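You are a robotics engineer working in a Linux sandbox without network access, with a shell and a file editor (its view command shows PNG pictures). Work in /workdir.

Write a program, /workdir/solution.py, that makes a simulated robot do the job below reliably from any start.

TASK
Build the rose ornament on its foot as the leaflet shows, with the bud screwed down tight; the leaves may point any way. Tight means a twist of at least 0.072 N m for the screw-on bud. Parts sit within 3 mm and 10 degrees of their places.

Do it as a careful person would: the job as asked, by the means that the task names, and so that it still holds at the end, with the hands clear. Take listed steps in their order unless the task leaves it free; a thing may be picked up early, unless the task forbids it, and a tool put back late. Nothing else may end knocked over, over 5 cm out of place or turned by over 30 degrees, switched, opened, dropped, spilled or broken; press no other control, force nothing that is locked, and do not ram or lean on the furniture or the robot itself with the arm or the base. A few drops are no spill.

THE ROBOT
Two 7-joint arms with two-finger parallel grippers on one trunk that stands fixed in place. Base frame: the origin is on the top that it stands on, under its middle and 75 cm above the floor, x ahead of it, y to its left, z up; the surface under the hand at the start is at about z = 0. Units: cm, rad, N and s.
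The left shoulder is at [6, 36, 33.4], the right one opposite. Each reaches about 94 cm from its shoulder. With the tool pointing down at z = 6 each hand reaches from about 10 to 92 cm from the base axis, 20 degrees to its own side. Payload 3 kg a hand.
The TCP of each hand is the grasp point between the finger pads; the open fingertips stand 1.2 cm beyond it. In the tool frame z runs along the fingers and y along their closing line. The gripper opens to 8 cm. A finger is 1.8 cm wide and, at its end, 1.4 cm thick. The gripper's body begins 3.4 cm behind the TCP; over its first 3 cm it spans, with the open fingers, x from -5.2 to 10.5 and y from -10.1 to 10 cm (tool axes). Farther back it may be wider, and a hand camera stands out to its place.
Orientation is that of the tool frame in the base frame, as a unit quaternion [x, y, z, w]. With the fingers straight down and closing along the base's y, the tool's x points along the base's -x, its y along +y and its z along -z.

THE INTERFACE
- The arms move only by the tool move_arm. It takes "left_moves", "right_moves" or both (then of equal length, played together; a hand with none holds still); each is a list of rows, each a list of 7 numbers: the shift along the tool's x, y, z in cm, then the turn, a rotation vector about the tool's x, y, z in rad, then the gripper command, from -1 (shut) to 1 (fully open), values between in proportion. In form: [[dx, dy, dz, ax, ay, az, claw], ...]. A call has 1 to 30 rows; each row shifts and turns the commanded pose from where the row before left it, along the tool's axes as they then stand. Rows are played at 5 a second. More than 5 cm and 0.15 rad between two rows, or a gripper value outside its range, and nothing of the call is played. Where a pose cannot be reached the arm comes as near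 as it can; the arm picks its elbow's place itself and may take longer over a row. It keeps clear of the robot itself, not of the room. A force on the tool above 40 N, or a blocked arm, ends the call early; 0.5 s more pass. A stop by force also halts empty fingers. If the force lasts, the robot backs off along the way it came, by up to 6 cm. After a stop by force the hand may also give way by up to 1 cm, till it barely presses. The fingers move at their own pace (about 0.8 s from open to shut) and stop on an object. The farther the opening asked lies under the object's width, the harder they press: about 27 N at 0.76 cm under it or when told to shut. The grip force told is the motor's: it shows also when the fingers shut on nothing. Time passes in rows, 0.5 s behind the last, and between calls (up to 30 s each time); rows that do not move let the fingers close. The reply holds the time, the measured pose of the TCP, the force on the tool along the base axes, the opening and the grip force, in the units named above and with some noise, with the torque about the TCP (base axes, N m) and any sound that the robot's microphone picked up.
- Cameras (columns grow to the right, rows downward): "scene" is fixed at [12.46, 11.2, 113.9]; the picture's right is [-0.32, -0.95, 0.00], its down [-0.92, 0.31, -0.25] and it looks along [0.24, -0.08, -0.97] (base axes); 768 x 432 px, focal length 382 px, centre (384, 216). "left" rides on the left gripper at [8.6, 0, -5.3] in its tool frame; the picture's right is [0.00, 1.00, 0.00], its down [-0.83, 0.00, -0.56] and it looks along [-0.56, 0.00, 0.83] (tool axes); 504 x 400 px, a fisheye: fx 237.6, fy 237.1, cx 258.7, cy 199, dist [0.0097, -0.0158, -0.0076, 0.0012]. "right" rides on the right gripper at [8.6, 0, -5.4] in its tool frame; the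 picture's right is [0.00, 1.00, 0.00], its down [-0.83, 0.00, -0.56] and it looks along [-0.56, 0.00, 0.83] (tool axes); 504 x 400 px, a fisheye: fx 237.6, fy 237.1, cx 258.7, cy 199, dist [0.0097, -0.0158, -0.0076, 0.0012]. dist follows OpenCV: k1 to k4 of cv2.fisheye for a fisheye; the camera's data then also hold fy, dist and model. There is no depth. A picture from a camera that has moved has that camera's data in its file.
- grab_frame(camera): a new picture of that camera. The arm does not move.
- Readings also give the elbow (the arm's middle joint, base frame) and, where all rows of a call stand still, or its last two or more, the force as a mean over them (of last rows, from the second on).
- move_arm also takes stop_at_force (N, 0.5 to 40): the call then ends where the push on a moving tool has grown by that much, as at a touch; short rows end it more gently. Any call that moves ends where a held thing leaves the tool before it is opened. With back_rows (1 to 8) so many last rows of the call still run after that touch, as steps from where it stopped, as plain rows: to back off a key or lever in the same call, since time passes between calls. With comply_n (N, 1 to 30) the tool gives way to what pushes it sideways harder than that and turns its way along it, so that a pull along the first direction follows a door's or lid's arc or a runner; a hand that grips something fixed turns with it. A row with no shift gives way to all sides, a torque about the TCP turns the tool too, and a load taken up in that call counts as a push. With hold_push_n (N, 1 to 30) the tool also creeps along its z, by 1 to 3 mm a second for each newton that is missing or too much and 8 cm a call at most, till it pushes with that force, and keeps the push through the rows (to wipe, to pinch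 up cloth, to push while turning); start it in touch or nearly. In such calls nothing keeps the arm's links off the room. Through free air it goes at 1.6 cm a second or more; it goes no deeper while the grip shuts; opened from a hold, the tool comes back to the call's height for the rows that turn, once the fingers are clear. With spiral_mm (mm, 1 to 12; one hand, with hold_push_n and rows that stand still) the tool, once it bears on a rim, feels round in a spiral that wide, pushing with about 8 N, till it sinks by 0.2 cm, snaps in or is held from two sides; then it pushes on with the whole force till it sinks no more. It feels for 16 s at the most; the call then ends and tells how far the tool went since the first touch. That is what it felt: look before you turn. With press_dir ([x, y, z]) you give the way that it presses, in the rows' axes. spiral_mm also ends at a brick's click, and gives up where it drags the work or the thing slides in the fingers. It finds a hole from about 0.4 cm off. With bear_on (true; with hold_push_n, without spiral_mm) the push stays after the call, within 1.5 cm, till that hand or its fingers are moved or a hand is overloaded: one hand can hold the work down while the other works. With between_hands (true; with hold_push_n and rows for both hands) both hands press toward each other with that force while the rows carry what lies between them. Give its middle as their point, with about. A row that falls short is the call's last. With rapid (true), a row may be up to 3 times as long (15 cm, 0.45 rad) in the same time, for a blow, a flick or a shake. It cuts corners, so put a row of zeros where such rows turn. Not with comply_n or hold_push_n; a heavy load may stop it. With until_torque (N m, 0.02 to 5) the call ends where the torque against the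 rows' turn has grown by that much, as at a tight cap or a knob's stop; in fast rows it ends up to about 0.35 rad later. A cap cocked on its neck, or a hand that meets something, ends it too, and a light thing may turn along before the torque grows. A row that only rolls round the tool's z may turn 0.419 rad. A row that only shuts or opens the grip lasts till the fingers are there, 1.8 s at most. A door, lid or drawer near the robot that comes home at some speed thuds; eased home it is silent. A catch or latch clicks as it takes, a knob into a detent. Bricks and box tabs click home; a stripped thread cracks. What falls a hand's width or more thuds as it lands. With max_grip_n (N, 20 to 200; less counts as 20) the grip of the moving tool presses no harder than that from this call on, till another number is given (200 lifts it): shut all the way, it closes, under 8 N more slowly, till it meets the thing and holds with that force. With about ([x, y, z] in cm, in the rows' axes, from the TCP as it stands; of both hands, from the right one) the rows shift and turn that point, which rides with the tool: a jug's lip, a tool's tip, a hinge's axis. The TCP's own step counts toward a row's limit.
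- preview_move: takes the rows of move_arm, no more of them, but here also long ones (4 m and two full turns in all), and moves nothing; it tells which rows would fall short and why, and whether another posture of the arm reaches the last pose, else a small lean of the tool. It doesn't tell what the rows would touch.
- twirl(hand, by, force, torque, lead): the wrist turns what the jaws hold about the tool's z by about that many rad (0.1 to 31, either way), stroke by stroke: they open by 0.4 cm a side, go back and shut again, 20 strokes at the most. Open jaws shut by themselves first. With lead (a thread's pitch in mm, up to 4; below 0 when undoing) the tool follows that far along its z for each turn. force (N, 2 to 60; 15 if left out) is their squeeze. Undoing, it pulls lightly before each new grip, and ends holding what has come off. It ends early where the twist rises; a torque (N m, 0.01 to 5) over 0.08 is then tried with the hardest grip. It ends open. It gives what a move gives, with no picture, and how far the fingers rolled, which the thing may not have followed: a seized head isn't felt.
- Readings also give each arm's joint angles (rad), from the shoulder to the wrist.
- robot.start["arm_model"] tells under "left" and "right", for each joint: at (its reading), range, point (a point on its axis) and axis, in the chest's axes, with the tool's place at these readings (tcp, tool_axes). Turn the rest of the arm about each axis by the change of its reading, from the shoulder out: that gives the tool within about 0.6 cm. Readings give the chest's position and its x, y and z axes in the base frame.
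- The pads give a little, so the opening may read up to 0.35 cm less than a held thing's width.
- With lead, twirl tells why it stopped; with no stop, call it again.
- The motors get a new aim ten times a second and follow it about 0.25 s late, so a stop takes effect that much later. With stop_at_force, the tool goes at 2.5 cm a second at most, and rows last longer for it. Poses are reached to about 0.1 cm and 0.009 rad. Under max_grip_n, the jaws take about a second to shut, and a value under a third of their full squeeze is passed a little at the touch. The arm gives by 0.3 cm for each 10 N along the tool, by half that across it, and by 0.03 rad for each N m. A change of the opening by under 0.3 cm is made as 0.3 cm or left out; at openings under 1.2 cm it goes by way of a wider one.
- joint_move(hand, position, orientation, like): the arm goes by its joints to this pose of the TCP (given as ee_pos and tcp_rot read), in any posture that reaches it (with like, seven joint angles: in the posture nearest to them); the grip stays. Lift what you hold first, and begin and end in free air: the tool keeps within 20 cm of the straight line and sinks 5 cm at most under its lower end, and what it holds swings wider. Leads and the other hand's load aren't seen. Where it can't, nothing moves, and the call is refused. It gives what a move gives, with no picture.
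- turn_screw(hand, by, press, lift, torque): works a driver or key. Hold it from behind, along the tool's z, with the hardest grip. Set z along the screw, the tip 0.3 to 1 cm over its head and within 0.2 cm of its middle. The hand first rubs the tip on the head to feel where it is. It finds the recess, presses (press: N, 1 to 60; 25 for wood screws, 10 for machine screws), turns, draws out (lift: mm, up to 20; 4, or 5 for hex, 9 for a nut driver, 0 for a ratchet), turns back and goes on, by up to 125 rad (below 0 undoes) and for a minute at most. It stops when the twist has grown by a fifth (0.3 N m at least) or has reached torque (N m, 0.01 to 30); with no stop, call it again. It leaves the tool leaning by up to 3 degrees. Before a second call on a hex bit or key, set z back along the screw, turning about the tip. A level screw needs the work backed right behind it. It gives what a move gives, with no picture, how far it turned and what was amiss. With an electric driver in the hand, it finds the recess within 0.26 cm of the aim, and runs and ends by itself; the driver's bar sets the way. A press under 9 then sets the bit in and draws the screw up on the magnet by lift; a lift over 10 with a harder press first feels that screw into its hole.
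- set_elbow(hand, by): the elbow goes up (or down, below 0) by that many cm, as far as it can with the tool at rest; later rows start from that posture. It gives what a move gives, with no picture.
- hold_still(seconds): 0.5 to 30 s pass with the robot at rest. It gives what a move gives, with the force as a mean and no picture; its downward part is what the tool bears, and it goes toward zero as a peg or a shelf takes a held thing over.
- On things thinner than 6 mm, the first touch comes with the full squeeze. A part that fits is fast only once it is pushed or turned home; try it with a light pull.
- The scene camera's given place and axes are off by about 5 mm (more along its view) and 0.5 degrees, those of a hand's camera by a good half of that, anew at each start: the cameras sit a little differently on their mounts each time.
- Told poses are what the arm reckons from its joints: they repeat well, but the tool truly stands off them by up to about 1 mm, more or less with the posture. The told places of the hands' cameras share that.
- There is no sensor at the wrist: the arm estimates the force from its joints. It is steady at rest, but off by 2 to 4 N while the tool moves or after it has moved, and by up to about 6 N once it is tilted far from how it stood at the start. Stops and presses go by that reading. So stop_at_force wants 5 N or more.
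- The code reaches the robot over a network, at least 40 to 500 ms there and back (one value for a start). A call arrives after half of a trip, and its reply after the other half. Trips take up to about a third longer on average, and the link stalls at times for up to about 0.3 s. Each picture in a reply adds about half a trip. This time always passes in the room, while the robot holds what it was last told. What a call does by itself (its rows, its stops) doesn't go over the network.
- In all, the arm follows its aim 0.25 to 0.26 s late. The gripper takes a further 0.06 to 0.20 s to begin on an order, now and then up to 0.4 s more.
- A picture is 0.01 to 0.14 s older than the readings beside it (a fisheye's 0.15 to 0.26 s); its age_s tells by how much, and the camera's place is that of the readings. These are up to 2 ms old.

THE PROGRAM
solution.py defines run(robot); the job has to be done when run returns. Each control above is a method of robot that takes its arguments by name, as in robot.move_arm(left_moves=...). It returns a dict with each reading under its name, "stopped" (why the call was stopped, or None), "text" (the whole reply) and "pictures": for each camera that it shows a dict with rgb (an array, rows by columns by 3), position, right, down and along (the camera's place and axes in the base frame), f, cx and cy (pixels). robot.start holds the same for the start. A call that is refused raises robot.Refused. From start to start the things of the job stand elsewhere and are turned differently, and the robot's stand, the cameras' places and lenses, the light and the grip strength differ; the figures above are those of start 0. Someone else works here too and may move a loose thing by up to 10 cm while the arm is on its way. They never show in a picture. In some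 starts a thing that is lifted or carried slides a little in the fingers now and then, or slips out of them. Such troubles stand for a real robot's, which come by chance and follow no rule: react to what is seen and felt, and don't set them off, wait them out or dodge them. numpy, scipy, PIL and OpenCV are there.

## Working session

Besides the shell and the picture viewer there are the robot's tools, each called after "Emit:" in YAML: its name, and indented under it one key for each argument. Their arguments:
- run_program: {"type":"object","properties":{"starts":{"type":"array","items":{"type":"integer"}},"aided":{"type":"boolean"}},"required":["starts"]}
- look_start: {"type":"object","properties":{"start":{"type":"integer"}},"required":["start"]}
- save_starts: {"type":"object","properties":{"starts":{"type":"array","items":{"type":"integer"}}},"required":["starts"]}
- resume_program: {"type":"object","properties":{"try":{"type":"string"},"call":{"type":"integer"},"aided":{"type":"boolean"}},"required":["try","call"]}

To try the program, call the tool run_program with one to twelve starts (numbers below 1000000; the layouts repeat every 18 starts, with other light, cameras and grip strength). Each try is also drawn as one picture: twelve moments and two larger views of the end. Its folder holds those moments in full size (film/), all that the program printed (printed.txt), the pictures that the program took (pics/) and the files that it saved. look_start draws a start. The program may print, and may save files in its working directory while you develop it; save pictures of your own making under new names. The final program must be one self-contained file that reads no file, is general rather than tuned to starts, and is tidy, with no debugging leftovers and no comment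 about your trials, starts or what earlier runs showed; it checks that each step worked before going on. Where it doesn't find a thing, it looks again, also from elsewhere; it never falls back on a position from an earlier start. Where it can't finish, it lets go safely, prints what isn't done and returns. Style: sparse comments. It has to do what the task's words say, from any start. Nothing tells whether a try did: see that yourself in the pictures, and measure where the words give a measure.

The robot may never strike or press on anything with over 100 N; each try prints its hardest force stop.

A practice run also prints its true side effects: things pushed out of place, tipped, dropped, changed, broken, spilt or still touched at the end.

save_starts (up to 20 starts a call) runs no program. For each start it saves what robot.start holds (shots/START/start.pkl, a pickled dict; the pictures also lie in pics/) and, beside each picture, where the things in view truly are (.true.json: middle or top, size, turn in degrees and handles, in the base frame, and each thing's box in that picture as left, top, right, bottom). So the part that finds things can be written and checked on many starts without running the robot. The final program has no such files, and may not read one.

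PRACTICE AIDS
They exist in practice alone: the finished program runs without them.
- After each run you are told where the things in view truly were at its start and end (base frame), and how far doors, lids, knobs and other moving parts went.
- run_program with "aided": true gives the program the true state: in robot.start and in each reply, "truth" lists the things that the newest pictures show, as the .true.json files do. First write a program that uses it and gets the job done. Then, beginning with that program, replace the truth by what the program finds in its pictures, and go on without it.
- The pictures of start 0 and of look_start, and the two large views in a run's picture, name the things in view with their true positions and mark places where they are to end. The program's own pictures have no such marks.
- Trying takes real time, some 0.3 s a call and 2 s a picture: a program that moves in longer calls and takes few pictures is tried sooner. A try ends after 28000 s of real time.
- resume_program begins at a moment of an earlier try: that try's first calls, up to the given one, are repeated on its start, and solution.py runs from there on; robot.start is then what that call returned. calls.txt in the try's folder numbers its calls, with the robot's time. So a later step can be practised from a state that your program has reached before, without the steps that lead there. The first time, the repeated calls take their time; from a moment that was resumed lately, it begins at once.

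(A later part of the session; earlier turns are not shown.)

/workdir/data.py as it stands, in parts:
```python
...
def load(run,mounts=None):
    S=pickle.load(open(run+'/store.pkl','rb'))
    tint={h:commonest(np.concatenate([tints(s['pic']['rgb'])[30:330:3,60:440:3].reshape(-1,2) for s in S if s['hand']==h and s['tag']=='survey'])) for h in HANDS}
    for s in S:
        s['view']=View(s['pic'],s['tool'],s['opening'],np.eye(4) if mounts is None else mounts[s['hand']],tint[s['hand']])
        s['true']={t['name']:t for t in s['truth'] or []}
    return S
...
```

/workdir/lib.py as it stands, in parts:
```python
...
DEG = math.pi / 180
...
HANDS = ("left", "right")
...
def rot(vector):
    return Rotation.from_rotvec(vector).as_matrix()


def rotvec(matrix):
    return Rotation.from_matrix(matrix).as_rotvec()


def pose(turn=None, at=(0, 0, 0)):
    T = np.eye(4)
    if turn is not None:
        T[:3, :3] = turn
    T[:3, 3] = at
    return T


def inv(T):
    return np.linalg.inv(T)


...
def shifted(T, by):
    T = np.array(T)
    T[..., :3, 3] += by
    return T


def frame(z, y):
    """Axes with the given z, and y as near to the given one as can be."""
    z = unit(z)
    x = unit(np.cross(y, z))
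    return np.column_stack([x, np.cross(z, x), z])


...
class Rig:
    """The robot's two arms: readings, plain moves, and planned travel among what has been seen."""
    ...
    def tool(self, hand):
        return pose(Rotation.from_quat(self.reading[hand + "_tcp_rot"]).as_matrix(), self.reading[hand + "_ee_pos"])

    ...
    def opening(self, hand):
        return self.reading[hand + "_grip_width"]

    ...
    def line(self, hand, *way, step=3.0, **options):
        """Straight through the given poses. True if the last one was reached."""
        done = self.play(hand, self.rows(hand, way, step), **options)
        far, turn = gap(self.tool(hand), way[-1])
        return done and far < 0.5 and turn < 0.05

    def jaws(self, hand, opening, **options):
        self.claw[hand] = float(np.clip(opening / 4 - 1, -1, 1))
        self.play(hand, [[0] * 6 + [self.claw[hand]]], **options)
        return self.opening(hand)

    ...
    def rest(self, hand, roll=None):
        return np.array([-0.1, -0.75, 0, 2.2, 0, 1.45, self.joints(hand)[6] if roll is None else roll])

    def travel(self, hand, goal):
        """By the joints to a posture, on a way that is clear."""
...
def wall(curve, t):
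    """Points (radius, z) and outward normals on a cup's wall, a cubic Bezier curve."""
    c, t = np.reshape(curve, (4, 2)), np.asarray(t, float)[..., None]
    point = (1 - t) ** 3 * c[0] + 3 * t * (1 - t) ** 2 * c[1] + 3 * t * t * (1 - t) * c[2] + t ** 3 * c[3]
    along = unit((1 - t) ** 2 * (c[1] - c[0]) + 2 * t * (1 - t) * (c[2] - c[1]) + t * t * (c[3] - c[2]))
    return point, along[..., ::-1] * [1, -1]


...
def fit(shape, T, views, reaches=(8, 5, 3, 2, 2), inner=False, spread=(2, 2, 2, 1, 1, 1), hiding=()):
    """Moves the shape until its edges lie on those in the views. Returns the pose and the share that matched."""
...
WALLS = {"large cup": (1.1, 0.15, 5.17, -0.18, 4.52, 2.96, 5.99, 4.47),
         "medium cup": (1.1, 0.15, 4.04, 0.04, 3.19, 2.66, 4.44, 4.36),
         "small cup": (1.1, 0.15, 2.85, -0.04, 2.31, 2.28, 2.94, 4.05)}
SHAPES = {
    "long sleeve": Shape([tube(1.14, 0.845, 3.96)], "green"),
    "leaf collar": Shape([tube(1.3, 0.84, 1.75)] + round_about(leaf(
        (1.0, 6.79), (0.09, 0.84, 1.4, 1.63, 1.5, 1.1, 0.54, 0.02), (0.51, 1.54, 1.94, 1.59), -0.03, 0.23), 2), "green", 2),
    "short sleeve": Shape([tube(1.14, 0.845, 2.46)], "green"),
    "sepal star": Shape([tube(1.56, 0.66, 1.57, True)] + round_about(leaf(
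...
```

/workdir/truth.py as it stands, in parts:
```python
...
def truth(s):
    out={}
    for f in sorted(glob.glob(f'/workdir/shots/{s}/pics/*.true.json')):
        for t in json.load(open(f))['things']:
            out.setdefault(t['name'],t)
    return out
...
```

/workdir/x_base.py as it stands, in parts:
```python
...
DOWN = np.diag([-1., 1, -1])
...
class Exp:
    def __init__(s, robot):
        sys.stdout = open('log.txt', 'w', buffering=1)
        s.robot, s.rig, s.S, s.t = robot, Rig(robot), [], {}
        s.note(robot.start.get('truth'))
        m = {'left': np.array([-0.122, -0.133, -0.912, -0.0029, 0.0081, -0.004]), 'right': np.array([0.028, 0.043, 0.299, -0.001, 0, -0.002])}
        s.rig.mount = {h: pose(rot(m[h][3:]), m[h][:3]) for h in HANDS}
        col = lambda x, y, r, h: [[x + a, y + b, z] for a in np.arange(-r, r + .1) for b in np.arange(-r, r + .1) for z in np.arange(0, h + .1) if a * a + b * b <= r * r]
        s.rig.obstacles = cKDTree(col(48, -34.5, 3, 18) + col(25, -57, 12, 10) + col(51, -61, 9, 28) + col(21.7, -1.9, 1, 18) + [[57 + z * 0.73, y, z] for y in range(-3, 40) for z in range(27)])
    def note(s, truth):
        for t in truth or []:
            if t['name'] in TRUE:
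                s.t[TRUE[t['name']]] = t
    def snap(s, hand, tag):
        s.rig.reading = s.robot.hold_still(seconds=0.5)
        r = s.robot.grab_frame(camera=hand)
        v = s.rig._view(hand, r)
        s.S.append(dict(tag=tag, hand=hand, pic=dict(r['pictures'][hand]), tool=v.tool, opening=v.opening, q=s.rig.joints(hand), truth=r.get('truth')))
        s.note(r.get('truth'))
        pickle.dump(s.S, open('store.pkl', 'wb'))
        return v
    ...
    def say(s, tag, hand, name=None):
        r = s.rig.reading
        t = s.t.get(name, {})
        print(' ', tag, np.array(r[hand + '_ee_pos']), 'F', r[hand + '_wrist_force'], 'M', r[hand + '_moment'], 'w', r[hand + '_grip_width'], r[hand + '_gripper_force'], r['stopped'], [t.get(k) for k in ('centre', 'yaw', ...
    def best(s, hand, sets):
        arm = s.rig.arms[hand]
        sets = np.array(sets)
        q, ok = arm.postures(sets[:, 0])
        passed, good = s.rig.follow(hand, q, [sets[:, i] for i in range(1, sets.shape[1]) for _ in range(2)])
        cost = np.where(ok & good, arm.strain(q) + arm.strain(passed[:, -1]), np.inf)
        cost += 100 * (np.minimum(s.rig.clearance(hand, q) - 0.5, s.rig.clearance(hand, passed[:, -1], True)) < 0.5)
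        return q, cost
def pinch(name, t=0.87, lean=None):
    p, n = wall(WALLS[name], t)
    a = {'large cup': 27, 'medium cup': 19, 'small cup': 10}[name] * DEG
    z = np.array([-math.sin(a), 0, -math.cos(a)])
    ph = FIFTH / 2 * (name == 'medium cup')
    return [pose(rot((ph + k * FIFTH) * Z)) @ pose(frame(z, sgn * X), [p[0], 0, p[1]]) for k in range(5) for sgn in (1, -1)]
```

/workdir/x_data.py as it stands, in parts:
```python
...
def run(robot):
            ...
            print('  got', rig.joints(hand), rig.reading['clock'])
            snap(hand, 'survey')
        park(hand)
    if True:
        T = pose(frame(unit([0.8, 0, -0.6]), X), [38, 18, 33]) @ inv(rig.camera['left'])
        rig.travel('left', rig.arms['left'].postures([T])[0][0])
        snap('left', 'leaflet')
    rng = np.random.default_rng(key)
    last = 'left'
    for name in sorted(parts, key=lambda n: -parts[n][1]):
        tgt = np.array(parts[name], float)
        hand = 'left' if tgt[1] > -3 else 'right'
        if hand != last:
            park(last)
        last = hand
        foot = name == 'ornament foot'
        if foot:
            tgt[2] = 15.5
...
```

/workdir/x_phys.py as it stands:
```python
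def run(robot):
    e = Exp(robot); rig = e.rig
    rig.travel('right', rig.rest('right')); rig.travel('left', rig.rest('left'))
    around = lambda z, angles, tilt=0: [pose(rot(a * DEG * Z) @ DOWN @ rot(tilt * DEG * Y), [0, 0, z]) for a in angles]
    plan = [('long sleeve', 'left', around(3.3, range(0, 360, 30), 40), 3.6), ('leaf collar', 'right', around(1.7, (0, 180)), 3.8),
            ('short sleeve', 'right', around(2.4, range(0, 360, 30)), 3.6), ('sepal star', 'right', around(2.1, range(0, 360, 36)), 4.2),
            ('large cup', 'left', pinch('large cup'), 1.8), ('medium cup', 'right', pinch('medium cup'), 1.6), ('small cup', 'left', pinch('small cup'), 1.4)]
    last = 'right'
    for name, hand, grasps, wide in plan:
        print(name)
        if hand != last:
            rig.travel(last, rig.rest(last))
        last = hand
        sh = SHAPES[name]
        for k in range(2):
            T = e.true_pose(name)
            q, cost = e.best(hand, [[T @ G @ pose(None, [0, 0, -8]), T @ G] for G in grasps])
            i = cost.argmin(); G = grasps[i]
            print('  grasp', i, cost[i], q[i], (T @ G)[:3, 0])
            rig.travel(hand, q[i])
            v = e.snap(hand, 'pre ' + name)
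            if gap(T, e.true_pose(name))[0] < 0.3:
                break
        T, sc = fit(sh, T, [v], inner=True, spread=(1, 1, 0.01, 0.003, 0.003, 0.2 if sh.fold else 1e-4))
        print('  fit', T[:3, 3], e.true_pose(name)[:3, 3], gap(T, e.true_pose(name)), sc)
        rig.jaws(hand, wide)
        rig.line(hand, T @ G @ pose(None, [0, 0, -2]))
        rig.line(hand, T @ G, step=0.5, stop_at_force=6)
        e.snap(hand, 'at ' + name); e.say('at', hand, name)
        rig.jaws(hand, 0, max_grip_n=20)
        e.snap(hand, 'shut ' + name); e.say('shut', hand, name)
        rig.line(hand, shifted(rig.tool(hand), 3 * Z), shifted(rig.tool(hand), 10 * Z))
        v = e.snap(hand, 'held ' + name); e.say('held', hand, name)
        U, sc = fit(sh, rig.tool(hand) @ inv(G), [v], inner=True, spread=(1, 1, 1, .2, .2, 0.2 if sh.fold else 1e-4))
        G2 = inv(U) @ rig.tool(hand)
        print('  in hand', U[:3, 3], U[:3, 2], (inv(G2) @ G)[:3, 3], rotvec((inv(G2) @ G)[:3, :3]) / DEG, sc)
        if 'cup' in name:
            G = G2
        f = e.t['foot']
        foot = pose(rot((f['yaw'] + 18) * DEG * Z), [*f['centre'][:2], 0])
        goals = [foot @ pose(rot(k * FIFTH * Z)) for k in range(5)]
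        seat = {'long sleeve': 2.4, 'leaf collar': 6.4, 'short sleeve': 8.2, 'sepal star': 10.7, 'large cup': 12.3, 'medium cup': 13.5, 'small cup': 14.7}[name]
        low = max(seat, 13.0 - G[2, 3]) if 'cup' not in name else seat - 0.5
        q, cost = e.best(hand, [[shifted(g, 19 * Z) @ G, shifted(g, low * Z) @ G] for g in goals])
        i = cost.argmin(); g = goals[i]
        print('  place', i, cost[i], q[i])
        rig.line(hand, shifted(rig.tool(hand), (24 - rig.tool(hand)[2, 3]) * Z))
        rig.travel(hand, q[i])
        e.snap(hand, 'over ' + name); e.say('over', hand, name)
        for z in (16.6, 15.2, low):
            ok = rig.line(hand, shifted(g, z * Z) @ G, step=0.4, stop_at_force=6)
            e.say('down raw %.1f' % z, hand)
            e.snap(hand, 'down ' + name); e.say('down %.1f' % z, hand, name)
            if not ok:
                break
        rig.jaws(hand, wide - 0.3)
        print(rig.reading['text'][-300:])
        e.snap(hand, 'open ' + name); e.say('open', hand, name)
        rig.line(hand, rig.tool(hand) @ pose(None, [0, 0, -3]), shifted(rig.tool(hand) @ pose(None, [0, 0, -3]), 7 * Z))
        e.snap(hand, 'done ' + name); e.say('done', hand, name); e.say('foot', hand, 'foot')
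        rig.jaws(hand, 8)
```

View /workdir/m0.png

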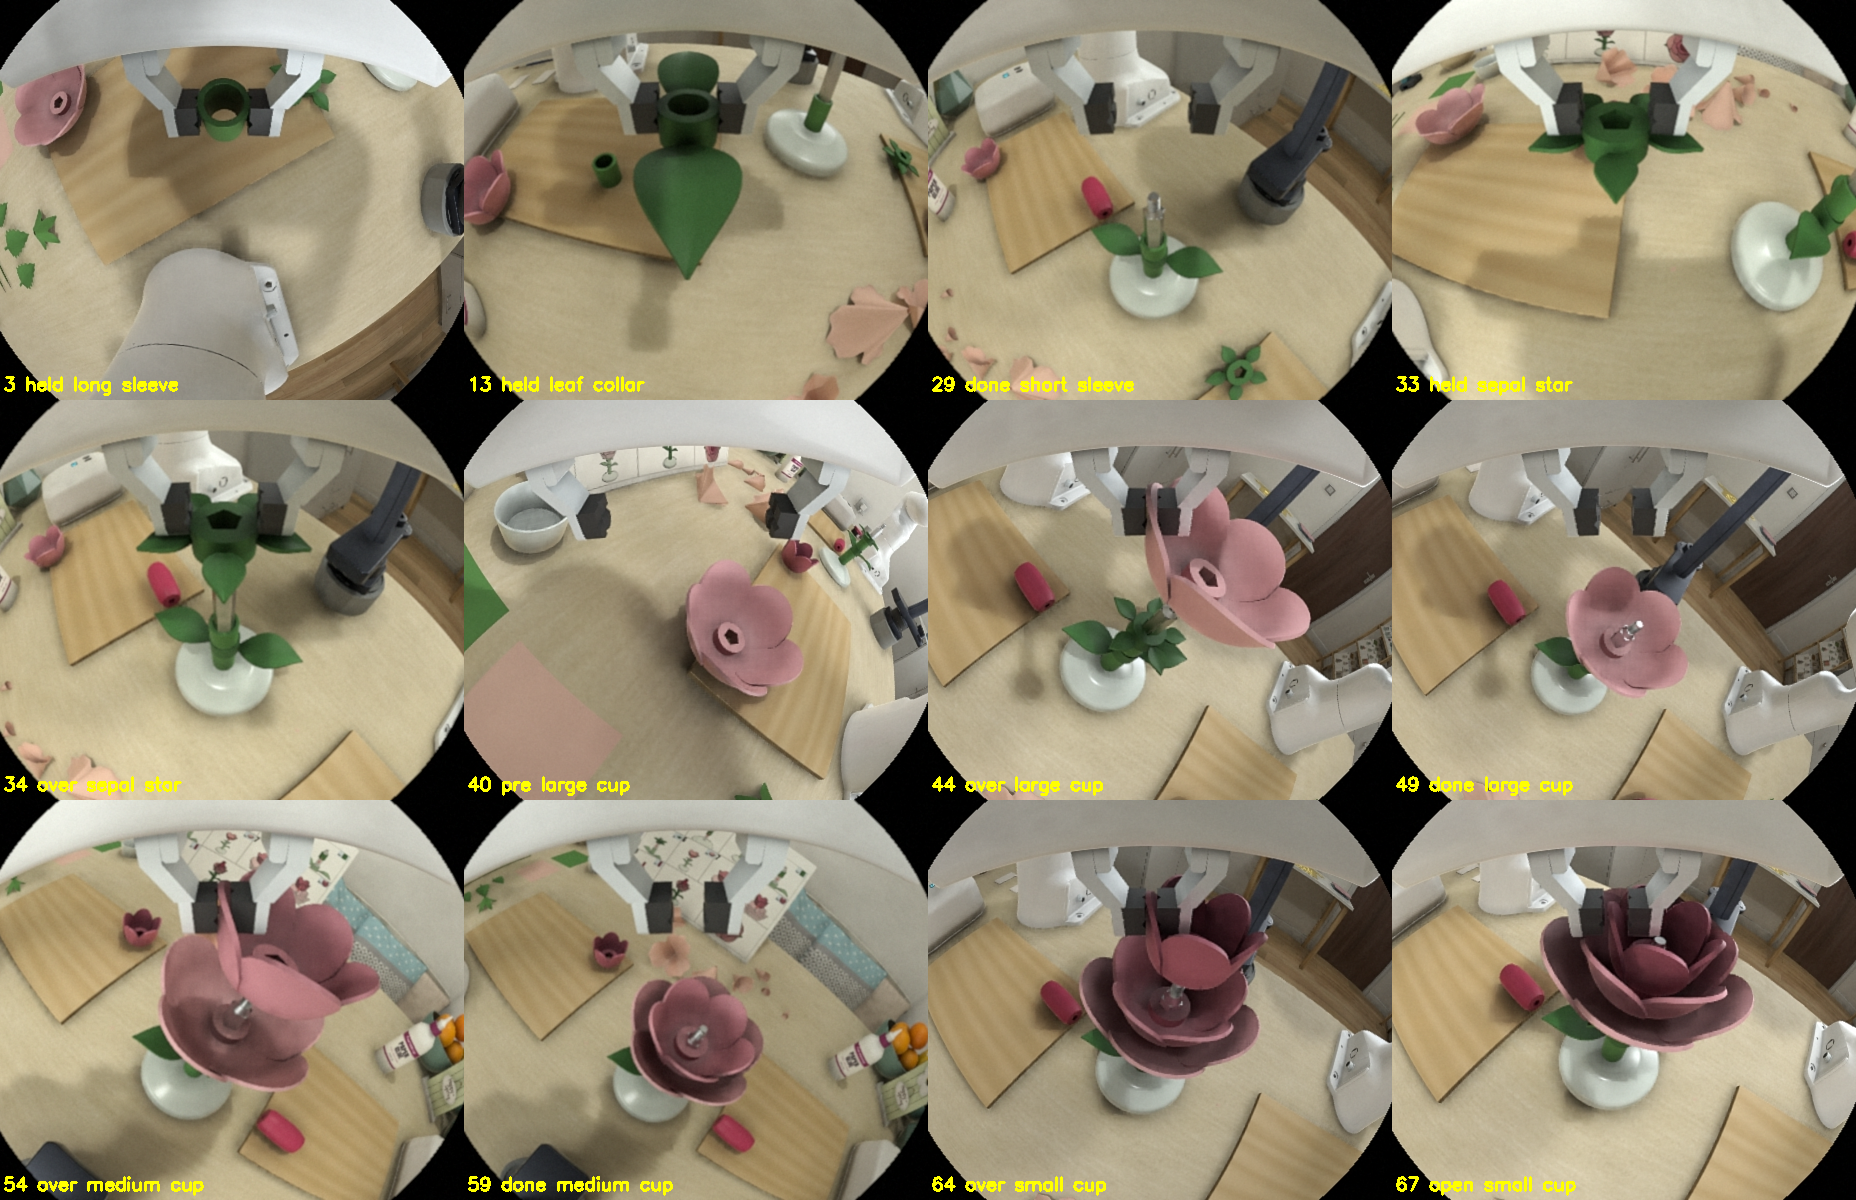

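```bash
cd /workdir && python3 - <<'E'
s=open('x_base.py').read()
s=s.replace("        s.robot, s.rig, s.S, s.t = robot, Rig(robot), [], {}\n","""        class Shim:
            start = robot.start if 'arm_model' in robot.start else pickle.load(open('/workdir/shots/0/start.pkl', 'rb'))
        s.robot, s.rig, s.S, s.t = robot, Rig(Shim), [], {}
        s.rig.robot = robot
        s.rig.reading = robot.hold_still(seconds=0.5)
        s.rig.claw = {h: float(np.clip(s.rig.opening(h) / 4 - 1, -1, 1)) for h in HANDS}
        import sys as _s; _s.path.insert(0, '/workdir')
        from truth import truth
        s.note(truth(0).values())
""")
s=s.replace("def pinch(name, t=0.87, lean=None):","def pinch(name, t=0.99, lean=None):").replace("'large cup': 27, 'medium cup': 19, 'small cup': 10","'large cup': 31, 'medium cup': 22, 'small cup': 12")
s=s.replace("    p, n = wall(WALLS[name], t)\n","    p, n = wall(WALLS[name], 0.88)\n").replace("[p[0], 0, p[1]])","np.array([p[0], 0, p[1]]) - 0.7 * z)")
open('x_base.py','w').write(s)
s=open('x_phys.py').read()
s=s.replace("    rig.travel('right', rig.rest('right')); rig.travel('left', rig.rest('left'))\n","")
s=s.replace("last = 'right'\n","last = 'left'\n").replace("in plan:","in plan[5:]:")
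s=s.replace("'medium cup': 13.5, 'small cup': 14.7","'medium cup': 13.85, 'small cup': 15.0").replace("else seat - 0.5","else seat + 0.1")
s=s.replace("pinch('medium cup'), 1.6","pinch('medium cup'), 1.7").replace("pinch('small cup'), 1.4","pinch('small cup'), 1.7")
s=s.replace("        print(rig.reading['text'][-300:])\n","").replace("for z in (16.6, 15.2, low):","for z in (16.6, low):")
s+='''
    rig.travel('left', rig.rest('left'))
    sh = SHAPES['bud']; name = 'bud'
    R = frame([-0.11, -0.99, 0], Z); T = pose(R, np.array([21.5, -15.1, 2.5]) - R @ sh.middle)
    grasps = [pose(rot(a * DEG * Z) @ DOWN @ rot(t * DEG * Y), [0, 0, 4.0]) for a in range(0, 360, 10) for t in (75, 90)]
    grasps = [G for G in grasps if (T @ G)[2, 2] < -0.96]
    for hand in ('right', 'left'):
        q, cost = e.best(hand, [[T @ G @ pose(None, [0, 0, -8]), T @ G] for G in grasps])
        print(hand, cost)
        if cost.min() < 50:
            break
    i = cost.argmin(); G = grasps[i]
    rig.travel(hand, q[i])
    v = e.snap(hand, 'pre bud')
    T, sc = fit(sh, T, [v], inner=True, spread=(1, 1, 0.05, .05, .05, .05))
    print('fit', T[:3, 3], T[:3, 2], sc, G[:3, 0])
    rig.jaws(hand, 5)
    rig.line(hand, T @ G @ pose(None, [0, 0, -2]))
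    rig.line(hand, T @ G, step=0.5, stop_at_force=6)
    rig.jaws(hand, 0, max_grip_n=20)
    rig.line(hand, shifted(rig.tool(hand), 3 * Z), shifted(rig.tool(hand), 15 * Z))
    v = e.snap(hand, 'held bud'); e.say('held', hand, name)
    U, sc = fit(sh, rig.tool(hand) @ inv(G), [v], inner=True, spread=(1, 1, 1, .2, .2, .2))
    G2 = inv(U) @ rig.tool(hand)
    print('  in hand', (inv(G2) @ G)[:3, 3], rotvec((inv(G2) @ G)[:3, :3]) / DEG, sc)
    goals = [pose(rot(a * DEG * Z), [21.7, -1.9, 0]) for a in range(0, 360, 15)]
    q, cost = e.best(hand, [[shifted(g, 21 * Z) @ G2, shifted(g, 16 * Z) @ G2] for g in goals])
    i = cost.argmin(); g = goals[i]
    print(cost, q[i])
    rig.load[hand] = (np.zeros(3), 5)
    rig.travel(hand, q[i])
    e.snap(hand, 'over bud'); e.say('over', hand, name)
    rig.line(hand, shifted(g, 18 * Z) @ G2)
    rig.line(hand, shifted(g, 16 * Z) @ G2, step=0.2, stop_at_force=6)
    e.say('down raw', hand)
    e.snap(hand, 'down bud'); e.say('down', hand, name)
    rig.jaws(hand, 5)
    e.snap(hand, 'open bud'); e.say('open', hand, name)
    rig.line(hand, rig.tool(hand) @ pose(None, [0, 0, -6]))
    robot.hold_still(seconds=3)
    e.snap(hand, 'done bud'); e.say('done', hand, name)
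'''
open('x_phys2.py','w').write(s)
E
cat lib.py x_base.py x_phys2.py > solution.py; python3 -c "import solution"
```

```text
(no output)
```

Emit:
resume_program:
  try: "009_start0"
  call: 186
  aided: true

```text
start 0: the program crashed; ended at 223 s after 0 calls; force stops 0; side effects: none; picture: runs/010_start0/film.png
truly, at the start (base frame, cm): ornament foot middle [21.7, -1.9, 8.7], turned 71.0 degrees; long stem sleeve middle [20.0, 24.7, 2.9], turned -90.0 degrees; leaf collar middle [35.8, -14.5, 1.9], turned 8.0 degrees; short stem sleeve middle [31.1, -22.7, 2.2], turned -177.0 degrees; sepal star middle [22.1, 13.6, 1.7], turned -12.0 degrees; large petal cup middle [35.8, 38.7, 3.2], turned -127.0 degrees; medium petal cup middle [35.7, -36.6, 3.1], turned -112.0 degrees; small petal cup middle [33.4, 17.1, 2.9], turned -123.0 degrees; screw-on bud middle [21.5, -15.1, 2.5], turned 1.0 degrees; glue nozzle middle [48.0, -34.5, 16.9], turned to 120.0 degrees (shut 0.0, open 120.0); glue bottle collar middle [48.0, -34.5, 15.0], turned -128.0 degrees; bird house ornament middle [50.9, -60.7, 13.8], turned -144.0 degrees; glue bottle middle [48.0, -34.5, 7.8], turned -128.0 degrees; oval sign middle [50.0, -59.5, 9.1], turned -144.0 degrees; orange middle [64.7, -52.6, 10.6], turned -41.0 degrees; orange middle [67.4, -59.1, 16.4], turned -90.0 degrees
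truly, at the end (base frame, cm): ornament foot middle [21.7, -1.9, 8.7], turned 70.0 degrees; long stem sleeve middle [21.7, -2.0, 4.8], turned -126.0 degrees; leaf collar middle [21.7, -1.8, 7.8], turned -57.0 degrees; short stem sleeve middle [21.7, -1.8, 9.8], turned -130.0 degrees; sepal star middle [21.5, -1.6, 11.9], turned -146.0 degrees; large petal cup middle [21.6, -2.1, 14.9], turned 142.0 degrees; medium petal cup middle [35.7, -36.6, 3.1], turned -112.0 degrees; small petal cup middle [33.4, 17.1, 2.9], turned -123.0 degrees; screw-on bud middle [21.5, -15.1, 2.5], turned 1.0 degrees; narrow three-petal cone middle [42.9, 1.4, 2.7], its own corners [[40.3, 4.3, 0.2], [41.7, -2.4, 0.2], [45.4, -1.4, 0.2], [46.0, 4.1, 0.1]], 67% lying open; parts board middle [26.8, -27.7, 0.5], turned -93.0 degrees; wide three-petal cone middle [43.2, 9.7, 1.8], its own corners [[39.7, 13.0, 1.6], [40.5, 5.7, 0.9], [42.3, 5.7, 3.0], [45.8, 10.3, 0.3]], 49% lying open; wide two-petal cone middle [49.6, -3.6, 1.1], its own corners [[46.6, -2.8, 2.3], [48.6, -6.3, 0.1], [49.7, -7.0, 1.5], [51.4, -2.1, 0.4]], 47% lying open; glue nozzle middle [48.0, -34.5, 16.9], turned to 120.0 degrees (shut 0.0, open 120.0); glue bottle collar middle [48.0, -34.5, 15.0], turned -128.0 degrees; paper bud middle [52.0, -16.9, 0.4], its own corners [[50.4, -15.8, 0.5], [50.2, -17.2, 0.5], [53.5, -17.5, 0.2], [53.6, -17.1, 0.2]], 100% lying open
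truly, parts that move: glue nozzle turns from 0 (shut) to 120 (open) degrees: 120 at the start, 120 to 120 on the way, 120 at the end
Traceback (most recent call last):
  File "solution.py", line 743, in run
    e = Exp(robot); rig = e.rig
  File "solution.py", line 695, in __init__
    s.robot, s.rig, s.S, s.t = robot, Rig(Shim), [], {}
                                      ~~~^^^^^^
  File "solution.py", line 313, in __init__
    self.table_tint[hand] = commonest(tints(robot.start["pictures"][hand]["rgb"])[30:330:3, 60:440:3].reshape(-1, 2))
                                            ~~~~~~~~~~~~~~~~~~~~~~~^^^^^^
KeyError: 'left'
```

```bash
cd /workdir && cat runs/010*/log.txt | cut -c1-200
```

```text
(no output)
```

```bash
cd /workdir && sed -i "s/start = robot.start if 'arm_model' in robot.start else/start = robot.start if len(robot.start['pictures']) > 2 else/" x_base.py && cat lib.py x_base.py x_phys2.py > solution.py
```

```text
(no output)
```

Emit:
resume_program:
  try: "009_start0"
  call: 186
  aided: true

```text
start 0: the program ran to its end; ended at 349 s after 100 calls; force stops 0; side effects: none; picture: runs/011_start0/film.png
truly, at the start (base frame, cm): ornament foot middle [21.7, -1.9, 8.7], turned 71.0 degrees; long stem sleeve middle [20.0, 24.7, 2.9], turned -90.0 degrees; leaf collar middle [35.8, -14.5, 1.9], turned 8.0 degrees; short stem sleeve middle [31.1, -22.7, 2.2], turned -177.0 degrees; sepal star middle [22.1, 13.6, 1.7], turned -12.0 degrees; large petal cup middle [35.8, 38.7, 3.2], turned -127.0 degrees; medium petal cup middle [35.7, -36.6, 3.1], turned -112.0 degrees; small petal cup middle [33.4, 17.1, 2.9], turned -123.0 degrees; screw-on bud middle [21.5, -15.1, 2.5], turned 1.0 degrees; glue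 nozzle middle [48.0, -34.5, 16.9], turned to 120.0 degrees (shut 0.0, open 120.0); glue bottle collar middle [48.0, -34.5, 15.0], turned -128.0 degrees; bird house ornament middle [50.9, -60.7, 13.8], turned -144.0 degrees; glue bottle middle [48.0, -34.5, 7.8], turned -128.0 degrees; oval sign middle [50.0, -59.5, 9.1], turned -144.0 degrees; orange middle [64.7, -52.6, 10.6], turned -41.0 degrees; orange middle [67.4, -59.1, 16.4], turned -90.0 degrees
truly, at the end (base frame, cm): ornament foot middle [21.7, -1.9, 8.7], turned 70.0 degrees; leaf collar middle [21.7, -1.8, 7.8], turned -57.0 degrees; large petal cup middle [21.6, -2.0, 14.9], turned 142.0 degrees; medium petal cup middle [21.6, -2.0, 16.1], turned -74.0 degrees; small petal cup middle [21.8, -1.9, 17.1], turned -146.0 degrees; screw-on bud middle [21.7, -1.9, 20.1], turned -74.0 degrees; narrow three-petal cone middle [42.9, 1.4, 2.7], its own corners [[40.3, 4.3, 0.2], [41.7, -2.4, 0.2], [45.4, -1.4, 0.2], [46.0, 4.1, 0.1]], 67% lying open; parts board middle [26.8, -27.7, 0.5], turned -93.0 degrees; wide three-petal cone middle [43.2, 9.7, 1.8], its own corners [[39.7, 13.0, 1.6], [40.5, 5.7, 0.9], [42.3, 5.7, 3.0], [45.8, 10.3, 0.3]], 49% lying open; wide two-petal cone middle [49.6, -3.6, 1.1], its own corners [[46.6, -2.8, 2.3], [48.6, -6.3, 0.1], [49.7, -7.0, 1.5], [51.4, -2.1, 0.4]], 47% lying open; paper bud middle [52.0, -16.9, 0.4], its own corners [[50.4, -15.8, 0.5], [50.2, -17.2, 0.5], [53.5, -17.5, 0.2], [53.6, -17.1, 0.2]], 100% lying open; one-petal cone middle [54.1, -10.0, 0.6], its own corners [[52.4, -8.9, 1.3], [52.3, -11.1, 1.1], [55.7, -10.3, 0.2], [55.7, -9.9, 0.2]], 84% lying open; glue nozzle middle [48.0, -34.5, 16.9], turned to 120.0 degrees (shut 0.0, open 120.0); glue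 bottle collar middle [48.0, -34.5, 15.0], turned -128.0 degrees; narrow two-petal cone middle [57.2, -6.8, 0.7], its own corners [[54.7, -7.4, 1.5], [54.6, -7.5, 0.9], [57.1, -9.5, 1.1], [58.5, -5.5, 0.4]], 100% lying open; glue bottle middle [48.0, -34.5, 7.8], turned -128.0 degrees
truly, parts that move: glue nozzle turns from 0 (shut) to 120 (open) degrees: 120 at the start, 120 to 120 on the way, 120 at the end; thirty second key slides from 0 (shut) to 2 (open) mm: -0 at the start, -0 to -0 on the way, -0 at the end; sixty second key slides from 0 (shut) to 2 (open) mm: -0 at the start, -0 to -0 on the way, -0 at the end
```

```bash
cd /workdir && cat runs/011*/log.txt | cut -c1-200
```

```text
medium cup
  grasp 4 0.30037141672933393 [ 0.33 -0.17 -0.    2.88 -0.59  0.67  0.9 ] [-1.    0.07  0.  ]
  fit [ 35.84 -36.66   0.9 ] [ 35.7 -36.6   0.9] (np.float64(0.1530376647849421), np.float64(0.007552866337346621)) 0.8420491276209885
  at [ 36.12 -32.31   5.28] F [0.0, 0.1, -1.4] M [-0.19, -0.47, 0.01] w 1.69 0.0 None [[35.7, -36.6, 3.1], -112.0, 0, [0.9, 5.3]] t 242.4 None
  shut [ 36.12 -32.32   5.32] F [0.3, 0.7, -0.4] M [-0.19, -0.45, -0.12] w 0.47 16.0 None [[35.8, -36.6, 3.1], -110.0, 0, [0.9, 5.4]] t 245.6 None
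  held [ 36.04 -32.29  15.25] F [-0.2, 0.0, -2.1] M [-0.19, -0.51, 0.04] w 0.47 16.7 None [[35.7, -36.6, 13.0], -111.0, 0, [10.8, 15.3]] t 248.4 None
  in hand [ 35.85 -36.59  10.85] [ 0.01 -0.    1.  ] [-0.03  0.03  0.02] [-0.3  -0.27 -0.87] 0.8512802231300253
  place 3 0.03222965456661023 [ 1.34 -0.15  0.    2.49 -0.31  1.1   0.95]
  over [19.29  1.67 23.37] F [0.5, -0.4, -1.1] M [0.05, -0.21, -0.05] w 0.47 16.7 None [[21.5, -1.9, 21.1], -74.0, 1, [18.9, 23.4]] t 254.6 None
  down raw 16.6 [19.22  1.62 21.02] F [-1.3, -0.9, -0.6] M [0.22, -0.45, 0.11] w 0.43 16.4 None [None, None, None, None] t 256.6 None
  down 16.6 [19.22  1.62 21.  ] F [-1.1, -0.7, -0.3] M [0.2, -0.42, 0.02] w 0.43 16.3 None [[21.5, -2.0, 18.8], -74.0, 0, [16.5, 21.0]] t 257.7 None
  down raw 13.9 [19.26  1.65 18.3 ] F [-0.6, -1.0, 0.4] M [0.09, -0.38, 0.06] w 0.47 17.0 None [None, None, None, None] t 259.9 None
  down 13.9 [19.26  1.65 18.32] F [-0.4, -1.1, 0.6] M [0.11, -0.4, 0.07] w 0.43 16.4 None [[21.5, -2.0, 16.1], -74.0, 0, [13.9, 18.3]] t 261.1 None
  open [19.27  1.65 18.32] F [0.1, -0.8, -0.4] M [0.01, -0.43, 0.03] w 1.44 0.0 None [[21.5, -1.9, 16.1], -74.0, 0, [13.9, 18.3]] t 263.5 None
  done [18.57  2.57 28.07] F [-0.4, -1.3, -0.3] M [0.01, -0.46, -0.06] w 1.44 0.1 None [[21.5, -1.9, 16.1], -74.0, 0, [13.9, 18.3]] t 266.3 None
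  foot [18.57  2.57 28.07] F [-0.4, -1.3, -0.3] M [0.01, -0.46, -0.06] w 1.44 0.1 None [[21.7, -1.9, 8.7], 70.0, 0, [0.0, 17.5]] t 266.3 None
small cup
  grasp 2 3.0401046183814235e-05 [ 0.6   0.    0.    2.65  0.01  0.7  -1.55] [0.54 0.84 0.  ]
  fit [33.24 17.09  0.9 ] [33.4 17.1  0.9] (np.float64(0.15897826429864742), np.float64(0.0011467966607812438)) 0.8032170604357237
  at [35.67 15.48  4.94] F [0.7, -0.8, 1.0] M [-0.03, -0.06, 0.06] w 1.76 0.0 None [[33.4, 17.1, 2.9], -123.0, 0, [0.9, 5.0]] t 283.1 None
  shut [35.66 15.49  4.98] F [0.7, -0.7, 1.4] M [-0.01, -0.06, 0.05] w 0.47 16.4 None [[33.4, 17.0, 3.0], -121.0, 1, [0.9, 5.0]] t 286.3 None
  held [35.59 15.52 14.97] F [0.8, 0.0, -2.6] M [0.02, -0.09, -0.12] w 0.47 16.5 None [[33.3, 17.0, 12.9], -121.0, 1, [10.8, 15.0]] t 289.0 None
  in hand [33.17 17.   10.84] [-0.02 -0.01  1.  ] [-0.08  0.05  0.02] [-0.29  0.55 -1.85] 0.8370821835418446
  place 2 0.0009180243088204654 [ 1.15 -0.07 -0.    2.4   0.05  1.03 -1.46]
  over [23.37 -4.27 23.09] F [1.4, -0.8, -1.9] M [0.21, 0.07, 0.06] w 0.43 15.9 None [[21.9, -2.0, 21.0], -146.0, 1, [18.9, 23.1]] t 293.6 None
  down raw 16.6 [23.35 -4.25 20.71] F [-0.2, 0.2, -1.0] M [0.05, -0.2, 0.13] w 0.43 16.1 None [None, None, None, None] t 295.6 None
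  down 16.6 [23.35 -4.25 20.73] F [-0.2, 0.3, -0.9] M [0.07, -0.21, 0.13] w 0.43 16.0 None [[21.9, -2.0, 18.7], -146.0, 1, [16.6, 20.8]] t 296.7 None
  down raw 15.1 [23.35 -4.24 19.18] F [-0.3, -0.9, 0.9] M [0.14, -0.14, 0.26] w 0.47 16.5 None [None, None, None, None] t 298.3 None
  down 15.1 [23.35 -4.24 19.19] F [-0.6, -0.4, 0.7] M [0.15, -0.15, 0.24] w 0.47 16.0 None [[21.8, -1.9, 17.2], -146.0, 1, [15.1, 19.3]] t 299.4 None
  open [23.34 -4.24 19.18] F [0.6, -0.4, -0.4] M [0.1, -0.08, 0.27] w 1.48 0.1 None [[21.8, -1.9, 17.1], -146.0, 0, [15.1, 19.1]] t 301.7 None
  done [23.7  -4.69 29.1 ] F [1.5, -1.4, -3.0] M [0.05, 0.09, -0.06] w 1.48 0.1 None [[21.8, -1.9, 17.1], -146.0, 0, [15.1, 19.1]] t 304.6 None
  foot [23.7  -4.69 29.1 ] F [1.5, -1.4, -3.0] M [0.05, 0.09, -0.06] w 1.48 0.1 None [[21.7, -1.9, 8.7], 70.0, 0, [0.0, 17.5]] t 304.6 None
right [inf inf inf inf]
left [  1.05 100.41   0.48 100.06]
fit [ 21.93 -12.03   2.38] [-0.15 -0.99  0.04] 0.8696301356679593 [-0. -0.  1.]
  held [ 21.43 -16.1   17.52] F [-0.1, -0.2, -2.1] M [0.07, -0.06, -0.09] w 3.02 16.3 None [[21.6, -15.0, 17.2], -5.0, 89, [15.2, 19.3]] t 326.2 None
  in hand [ 0.17  0.02 -0.12] [-1.04  3.43  1.92] 0.7175125688487447
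[  4.29    inf    inf   3.95   1.54 100.85 100.6  100.42 100.3  100.2  100.13 100.07 100.03 100.     0.     0.03   0.08   0.14   0.21   0.31   0.45   0.63   0.89   1.78] [1.12 0.67 0.   1.6  0.12 2.38
  over [21.65 -1.88 24.81] F [3.9, -2.6, -2.7] M [0.43, -0.51, -0.03] w 3.02 16.4 None [[21.6, -1.7, 23.7], -73.0, 4, [20.5, 27.0]] t 336.4 None
  down raw [21.62 -1.85 21.48] F [2.3, -3.1, -0.2] M [0.11, -0.47, -0.22] w 3.02 16.0 stopped in row 5 (left hand): the force on the tool changed by as much as was asked; the commanded pose now lies o
  down [21.63 -1.8  21.51] F [3.4, -3.5, 1.4] M [0.0, -0.63, -0.18] w 3.02 16.1 None [[21.5, -1.6, 20.4], -73.0, 5, [17.1, 23.7]] t 340.0 None
  open [21.65 -1.84 21.46] F [3.7, -3.4, 1.1] M [0.04, -0.58, -0.12] w 5.04 0.0 None [[21.7, -1.9, 20.1], -74.0, 0, [17.0, 23.2]] t 342.5 None
  done [24.68 -6.89 21.82] F [2.5, -1.0, -3.6] M [0.3, -0.46, 0.0] w 5.04 0.1 None [[21.7, -1.9, 20.1], -74.0, 0, [17.0, 23.2]] t 348.5 None
```

```bash
cd /workdir && tail -2 runs/011*/calls.txt; cat > x_screw.py <<'E'
def run(robot):
    e = Exp(robot); rig = e.rig; hand = 'left'
    sets = [[pose(rot(a * DEG * Z) @ DOWN, [21.7, -1.9, z]) for z in (29, 21.3)] for a in range(0, 360, 20)]
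    q, cost = e.best(hand, sets)
    cost += np.abs(q[:, 6] + 0.75)
    i = cost.argmin()
    rig.line(hand, shifted(rig.tool(hand), 10 * Z))
    rig.travel(hand, q[i])
    e.snap(hand, 'above'); e.say('above', hand, 'bud')
    rig.jaws(hand, 4.2)
    rig.line(hand, sets[i][1], step=1, stop_at_force=6)
    for by, torque in ((3.14, 0.05), (6.28, 0.05), (31, 0.05), (6, 0.08), (6, 0.12)):
        r = rig.reading = robot.twirl(hand=hand, by=by, force=15, torque=torque, lead=2.0)
        print([l for l in r['text'].split('\n') if not l.startswith(('left_', 'right', 'chest'))], [k for k in r if not k.startswith(('left_', 'right', 'chest'))])
        e.say('raw', hand)
        e.snap(hand, 'twirl'); e.say('twirl', hand, 'bud'); e.say('foot', hand, 'foot'); e.say('cup', hand, 'small cup')
E
cat lib.py x_base.py x_screw.py > solution.py
```

```text
285 348.5 s hold_still
286 348.6 s grab_frame
```

Emit:
resume_program:
  try: "011_start0"
  call: 286
  aided: true

```text
start 0: the program ran to its end; ended at 543 s after 23 calls; force stops 0; side effects: none; picture: runs/012_start0/film.png
truly, at the start (base frame, cm): ornament foot middle [21.7, -1.9, 8.7], turned 71.0 degrees; long stem sleeve middle [20.0, 24.7, 2.9], turned -90.0 degrees; leaf collar middle [35.8, -14.5, 1.9], turned 8.0 degrees; short stem sleeve middle [31.1, -22.7, 2.2], turned -177.0 degrees; sepal star middle [22.1, 13.6, 1.7], turned -12.0 degrees; large petal cup middle [35.8, 38.7, 3.2], turned -127.0 degrees; medium petal cup middle [35.7, -36.6, 3.1], turned -112.0 degrees; small petal cup middle [33.4, 17.1, 2.9], turned -123.0 degrees; screw-on bud middle [21.5, -15.1, 2.5], turned 1.0 degrees; glue nozzle middle [48.0, -34.5, 16.9], turned to 120.0 degrees (shut 0.0,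 open 120.0); glue bottle collar middle [48.0, -34.5, 15.0], turned -128.0 degrees; bird house ornament middle [50.9, -60.7, 13.8], turned -144.0 degrees; glue bottle middle [48.0, -34.5, 7.8], turned -128.0 degrees; oval sign middle [50.0, -59.5, 9.1], turned -144.0 degrees; orange middle [64.7, -52.6, 10.6], turned -41.0 degrees; orange middle [67.4, -59.1, 16.4], turned -90.0 degrees
truly, at the end (base frame, cm): ornament foot middle [21.7, -1.9, 8.7], turned 69.0 degrees; leaf collar middle [21.6, -1.8, 7.8], turned -58.0 degrees; large petal cup middle [21.5, -2.1, 15.0], turned 142.0 degrees; medium petal cup middle [21.5, -2.0, 16.1], turned -74.0 degrees; small petal cup middle [21.7, -1.9, 17.1], turned -146.0 degrees; screw-on bud middle [21.7, -1.9, 19.5], turned 180.0 degrees; narrow three-petal cone middle [42.9, 1.4, 2.7], its own corners [[40.3, 4.3, 0.2], [41.7, -2.4, 0.2], [45.4, -1.4, 0.2], [46.0, 4.1, 0.1]], 67% lying open; wide three-petal cone middle [43.2, 9.7, 1.8], its own corners [[39.7, 13.0, 1.6], [40.5, 5.7, 0.9], [42.3, 5.7, 3.0], [45.8, 10.3, 0.3]], 49% lying open; parts board middle [26.8, -27.7, 0.5], turned -93.0 degrees; wide two-petal cone middle [49.6, -3.6, 1.1], its own corners [[46.6, -2.8, 2.3], [48.6, -6.3, 0.1], [49.7, -7.0, 1.5], [51.4, -2.1, 0.4]], 47% lying open; parts board middle [26.1, 28.6, 0.5], turned -90.0 degrees; one-petal cone middle [54.1, -10.0, 0.6], its own corners [[52.4, -8.9, 1.3], [52.3, -11.1, 1.1], [55.7, -10.3, 0.2], [55.7, -9.9, 0.2]], 84% lying open; paper bud middle [52.0, -16.9, 0.4], its own corners [[50.4, -15.8, 0.5], [50.2, -17.2, 0.5], [53.5, -17.5, 0.2], [53.6, -17.1, 0.2]], 100% lying open; flattened three-petal cone middle [50.9, 18.6, 1.2], its own corners [[50.1, 20.8, 0.1], [47.4, 15.8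, 0.0], [56.0, 14.2, 0.5], [50.5, 20.8, 0.3]], 62% lying open; narrow two-petal cone middle [57.2, -6.8, 0.7], its own corners [[54.7, -7.4, 1.5], [54.6, -7.5, 0.9], [57.1, -9.5, 1.1], [58.5, -5.5, 0.4]], 100% lying open; glue nozzle middle [48.0, -34.5, 16.9], turned to 120.0 degrees (shut 0.0, open 120.0)
truly, parts that move: glue nozzle turns from 0 (shut) to 120 (open) degrees: 120 at the start, 120 to 120 on the way, 120 at the end; thirty second key slides from 0 (shut) to 2 (open) mm: -0 at the start, -0 to -0 on the way, -0 at the end; sixty second key slides from 0 (shut) to 2 (open) mm: -0 at the start, -0 to -0 on the way, -0 at the end
```

```bash
cd /workdir && cat runs/012*/log.txt | cut -c1-420
```

```text
  above [21.68 -1.91 28.97] F [0.3, -1.8, -2.1] M [0.34, -0.17, 0.06] w 5.04 0.1 None [[21.7, -1.9, 20.1], -74.0, 0, [17.0, 23.2]] t 356.4 None
['clock: 379.6', 'fingers rolled: 3.142', 'strokes: 3'] ['stopped', 'text', 'clock', 'fingers rolled', 'strokes', 'truth', 'pictures']
  raw [21.67 -1.92 21.24] F [0.2, -0.4, 0.4] M [0.04, -0.02, 0.06] w 4.72 0.0 None [None, None, None, None] t 379.6 None
  twirl [21.67 -1.92 21.24] F [0.2, -0.4, 0.4] M [0.03, -0.01, 0.05] w 4.72 0.1 None [[21.7, -1.9, 20.1], 106.0, 0, [17.0, 23.2]] t 380.7 None
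  foot [21.67 -1.92 21.24] F [0.2, -0.4, 0.4] M [0.03, -0.01, 0.05] w 4.72 0.1 None [[21.7, -1.9, 8.7], 70.0, 0, [0.0, 17.5]] t 380.7 None
  cup [21.67 -1.92 21.24] F [0.2, -0.4, 0.4] M [0.03, -0.01, 0.05] w 4.72 0.1 None [[21.8, -1.9, 17.1], -146.0, 0, [15.0, 19.1]] t 380.7 None
['clock: 420.1', 'fingers rolled: 6.283', 'strokes: 6'] ['stopped', 'text', 'clock', 'fingers rolled', 'strokes', 'truth', 'pictures']
  raw [21.67 -1.9  21.07] F [1.6, -0.7, -0.8] M [0.04, 0.19, 0.07] w 4.72 0.1 None [None, None, None, None] t 420.1 None
  twirl [21.67 -1.9  21.07] F [1.6, -0.6, -0.9] M [0.05, 0.18, 0.08] w 4.72 0.1 None [[21.7, -1.9, 19.9], 106.0, 0, [16.8, 23.0]] t 421.2 None
  foot [21.67 -1.9  21.07] F [1.6, -0.6, -0.9] M [0.05, 0.18, 0.08] w 4.72 0.1 None [[21.7, -1.9, 8.7], 70.0, 0, [0.0, 17.5]] t 421.2 None
  cup [21.67 -1.9  21.07] F [1.6, -0.6, -0.9] M [0.05, 0.18, 0.08] w 4.72 0.1 None [[21.7, -1.9, 17.1], -146.0, 0, [15.1, 19.1]] t 421.2 None
['clock: 491.2', 'fingers rolled: 11.833', 'strokes: 9'] ['stopped', 'text', 'clock', 'fingers rolled', 'strokes', 'truth', 'pictures']
  raw [21.62 -1.93 20.74] F [-0.1, -1.2, -0.1] M [0.11, -0.08, 0.16] w 4.72 0.1 None [None, None, None, None] t 491.2 None
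  twirl [21.62 -1.93 20.74] F [-0.1, -1.1, -0.2] M [0.1, -0.07, 0.15] w 4.72 0.0 None [[21.7, -1.9, 19.7], 148.0, 0, [16.6, 22.8]] t 492.3 None
  foot [21.62 -1.93 20.74] F [-0.1, -1.1, -0.2] M [0.1, -0.07, 0.15] w 4.72 0.0 None [[21.7, -1.9, 8.7], 70.0, 0, [0.0, 17.5]] t 492.3 None
  cup [21.62 -1.93 20.74] F [-0.1, -1.1, -0.2] M [0.1, -0.07, 0.15] w 4.72 0.0 None [[21.7, -1.9, 17.1], -146.0, 0, [15.1, 19.1]] t 492.3 None
['clock: 512.6', 'fingers rolled: 6.004', 'strokes: 3'] ['stopped', 'text', 'clock', 'fingers rolled', 'strokes', 'truth', 'pictures']
  raw [21.65 -1.92 20.61] F [0.1, -2.0, 1.3] M [0.21, 0.0, -0.02] w 4.72 0.1 None [None, None, None, None] t 512.6 None
  twirl [21.65 -1.92 20.61] F [0.1, -1.9, 1.3] M [0.2, -0.01, 0.0] w 4.72 0.1 None [[21.7, -1.9, 19.6], 164.0, 0, [16.5, 22.7]] t 513.7 None
  foot [21.65 -1.92 20.61] F [0.1, -1.9, 1.3] M [0.2, -0.01, 0.0] w 4.72 0.1 None [[21.7, -1.9, 8.7], 70.0, 0, [0.0, 17.5]] t 513.7 None
  cup [21.65 -1.92 20.61] F [0.1, -1.9, 1.3] M [0.2, -0.01, 0.0] w 4.72 0.1 None [[21.7, -1.9, 17.1], -146.0, 0, [15.1, 19.2]] t 513.7 None
['clock: 542.1', 'fingers rolled: 6.004', 'strokes: 3'] ['stopped', 'text', 'clock', 'fingers rolled', 'strokes', 'truth', 'pictures']
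  raw [21.69 -1.97 20.44] F [-0.6, 0.4, -1.2] M [-0.08, -0.02, 0.08] w 4.72 0.1 None [None, None, None, None] t 542.1 None
  twirl [21.69 -1.97 20.45] F [-0.7, 0.4, -1.2] M [-0.07, -0.04, 0.09] w 4.72 0.0 None [[21.7, -1.9, 19.5], 180.0, 0, [16.4, 22.6]] t 543.2 None
  foot [21.69 -1.97 20.45] F [-0.7, 0.4, -1.2] M [-0.07, -0.04, 0.09] w 4.72 0.0 None [[21.7, -1.9, 8.7], 69.0, 0, [0.0, 17.5]] t 543.2 None
  cup [21.69 -1.97 20.45] F [-0.7, 0.4, -1.2] M [-0.07, -0.04, 0.09] w 4.72 0.0 None [[21.7, -1.9, 17.1], -146.0, 0, [15.1, 19.2]] t 543.2 None
```

```bash
cd /workdir && tail -1 runs/012*/calls.txt; cat > x_screw.py <<'E'
def run(robot):
    e = Exp(robot); rig = e.rig; hand = 'left'
    for by, torque in ((6, 0.1), (6, 0.1), (3, 0.1), (3, 0.1), (3, 0.15)):
        r = rig.reading = robot.twirl(hand=hand, by=by, force=15, torque=torque, lead=1.4)
        print([l for l in r['text'].split('\n') if not l.startswith(('left_', 'right', 'chest'))], [k for k in r if not k.startswith(('left_', 'right', 'chest'))])
        e.say('raw', hand)
        e.snap(hand, 'twirl'); e.say('twirl', hand, 'bud'); e.say('foot', hand, 'foot')
E
cat lib.py x_base.py x_screw.py > solution.py
```

```text
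309 543.3 s grab_frame
```

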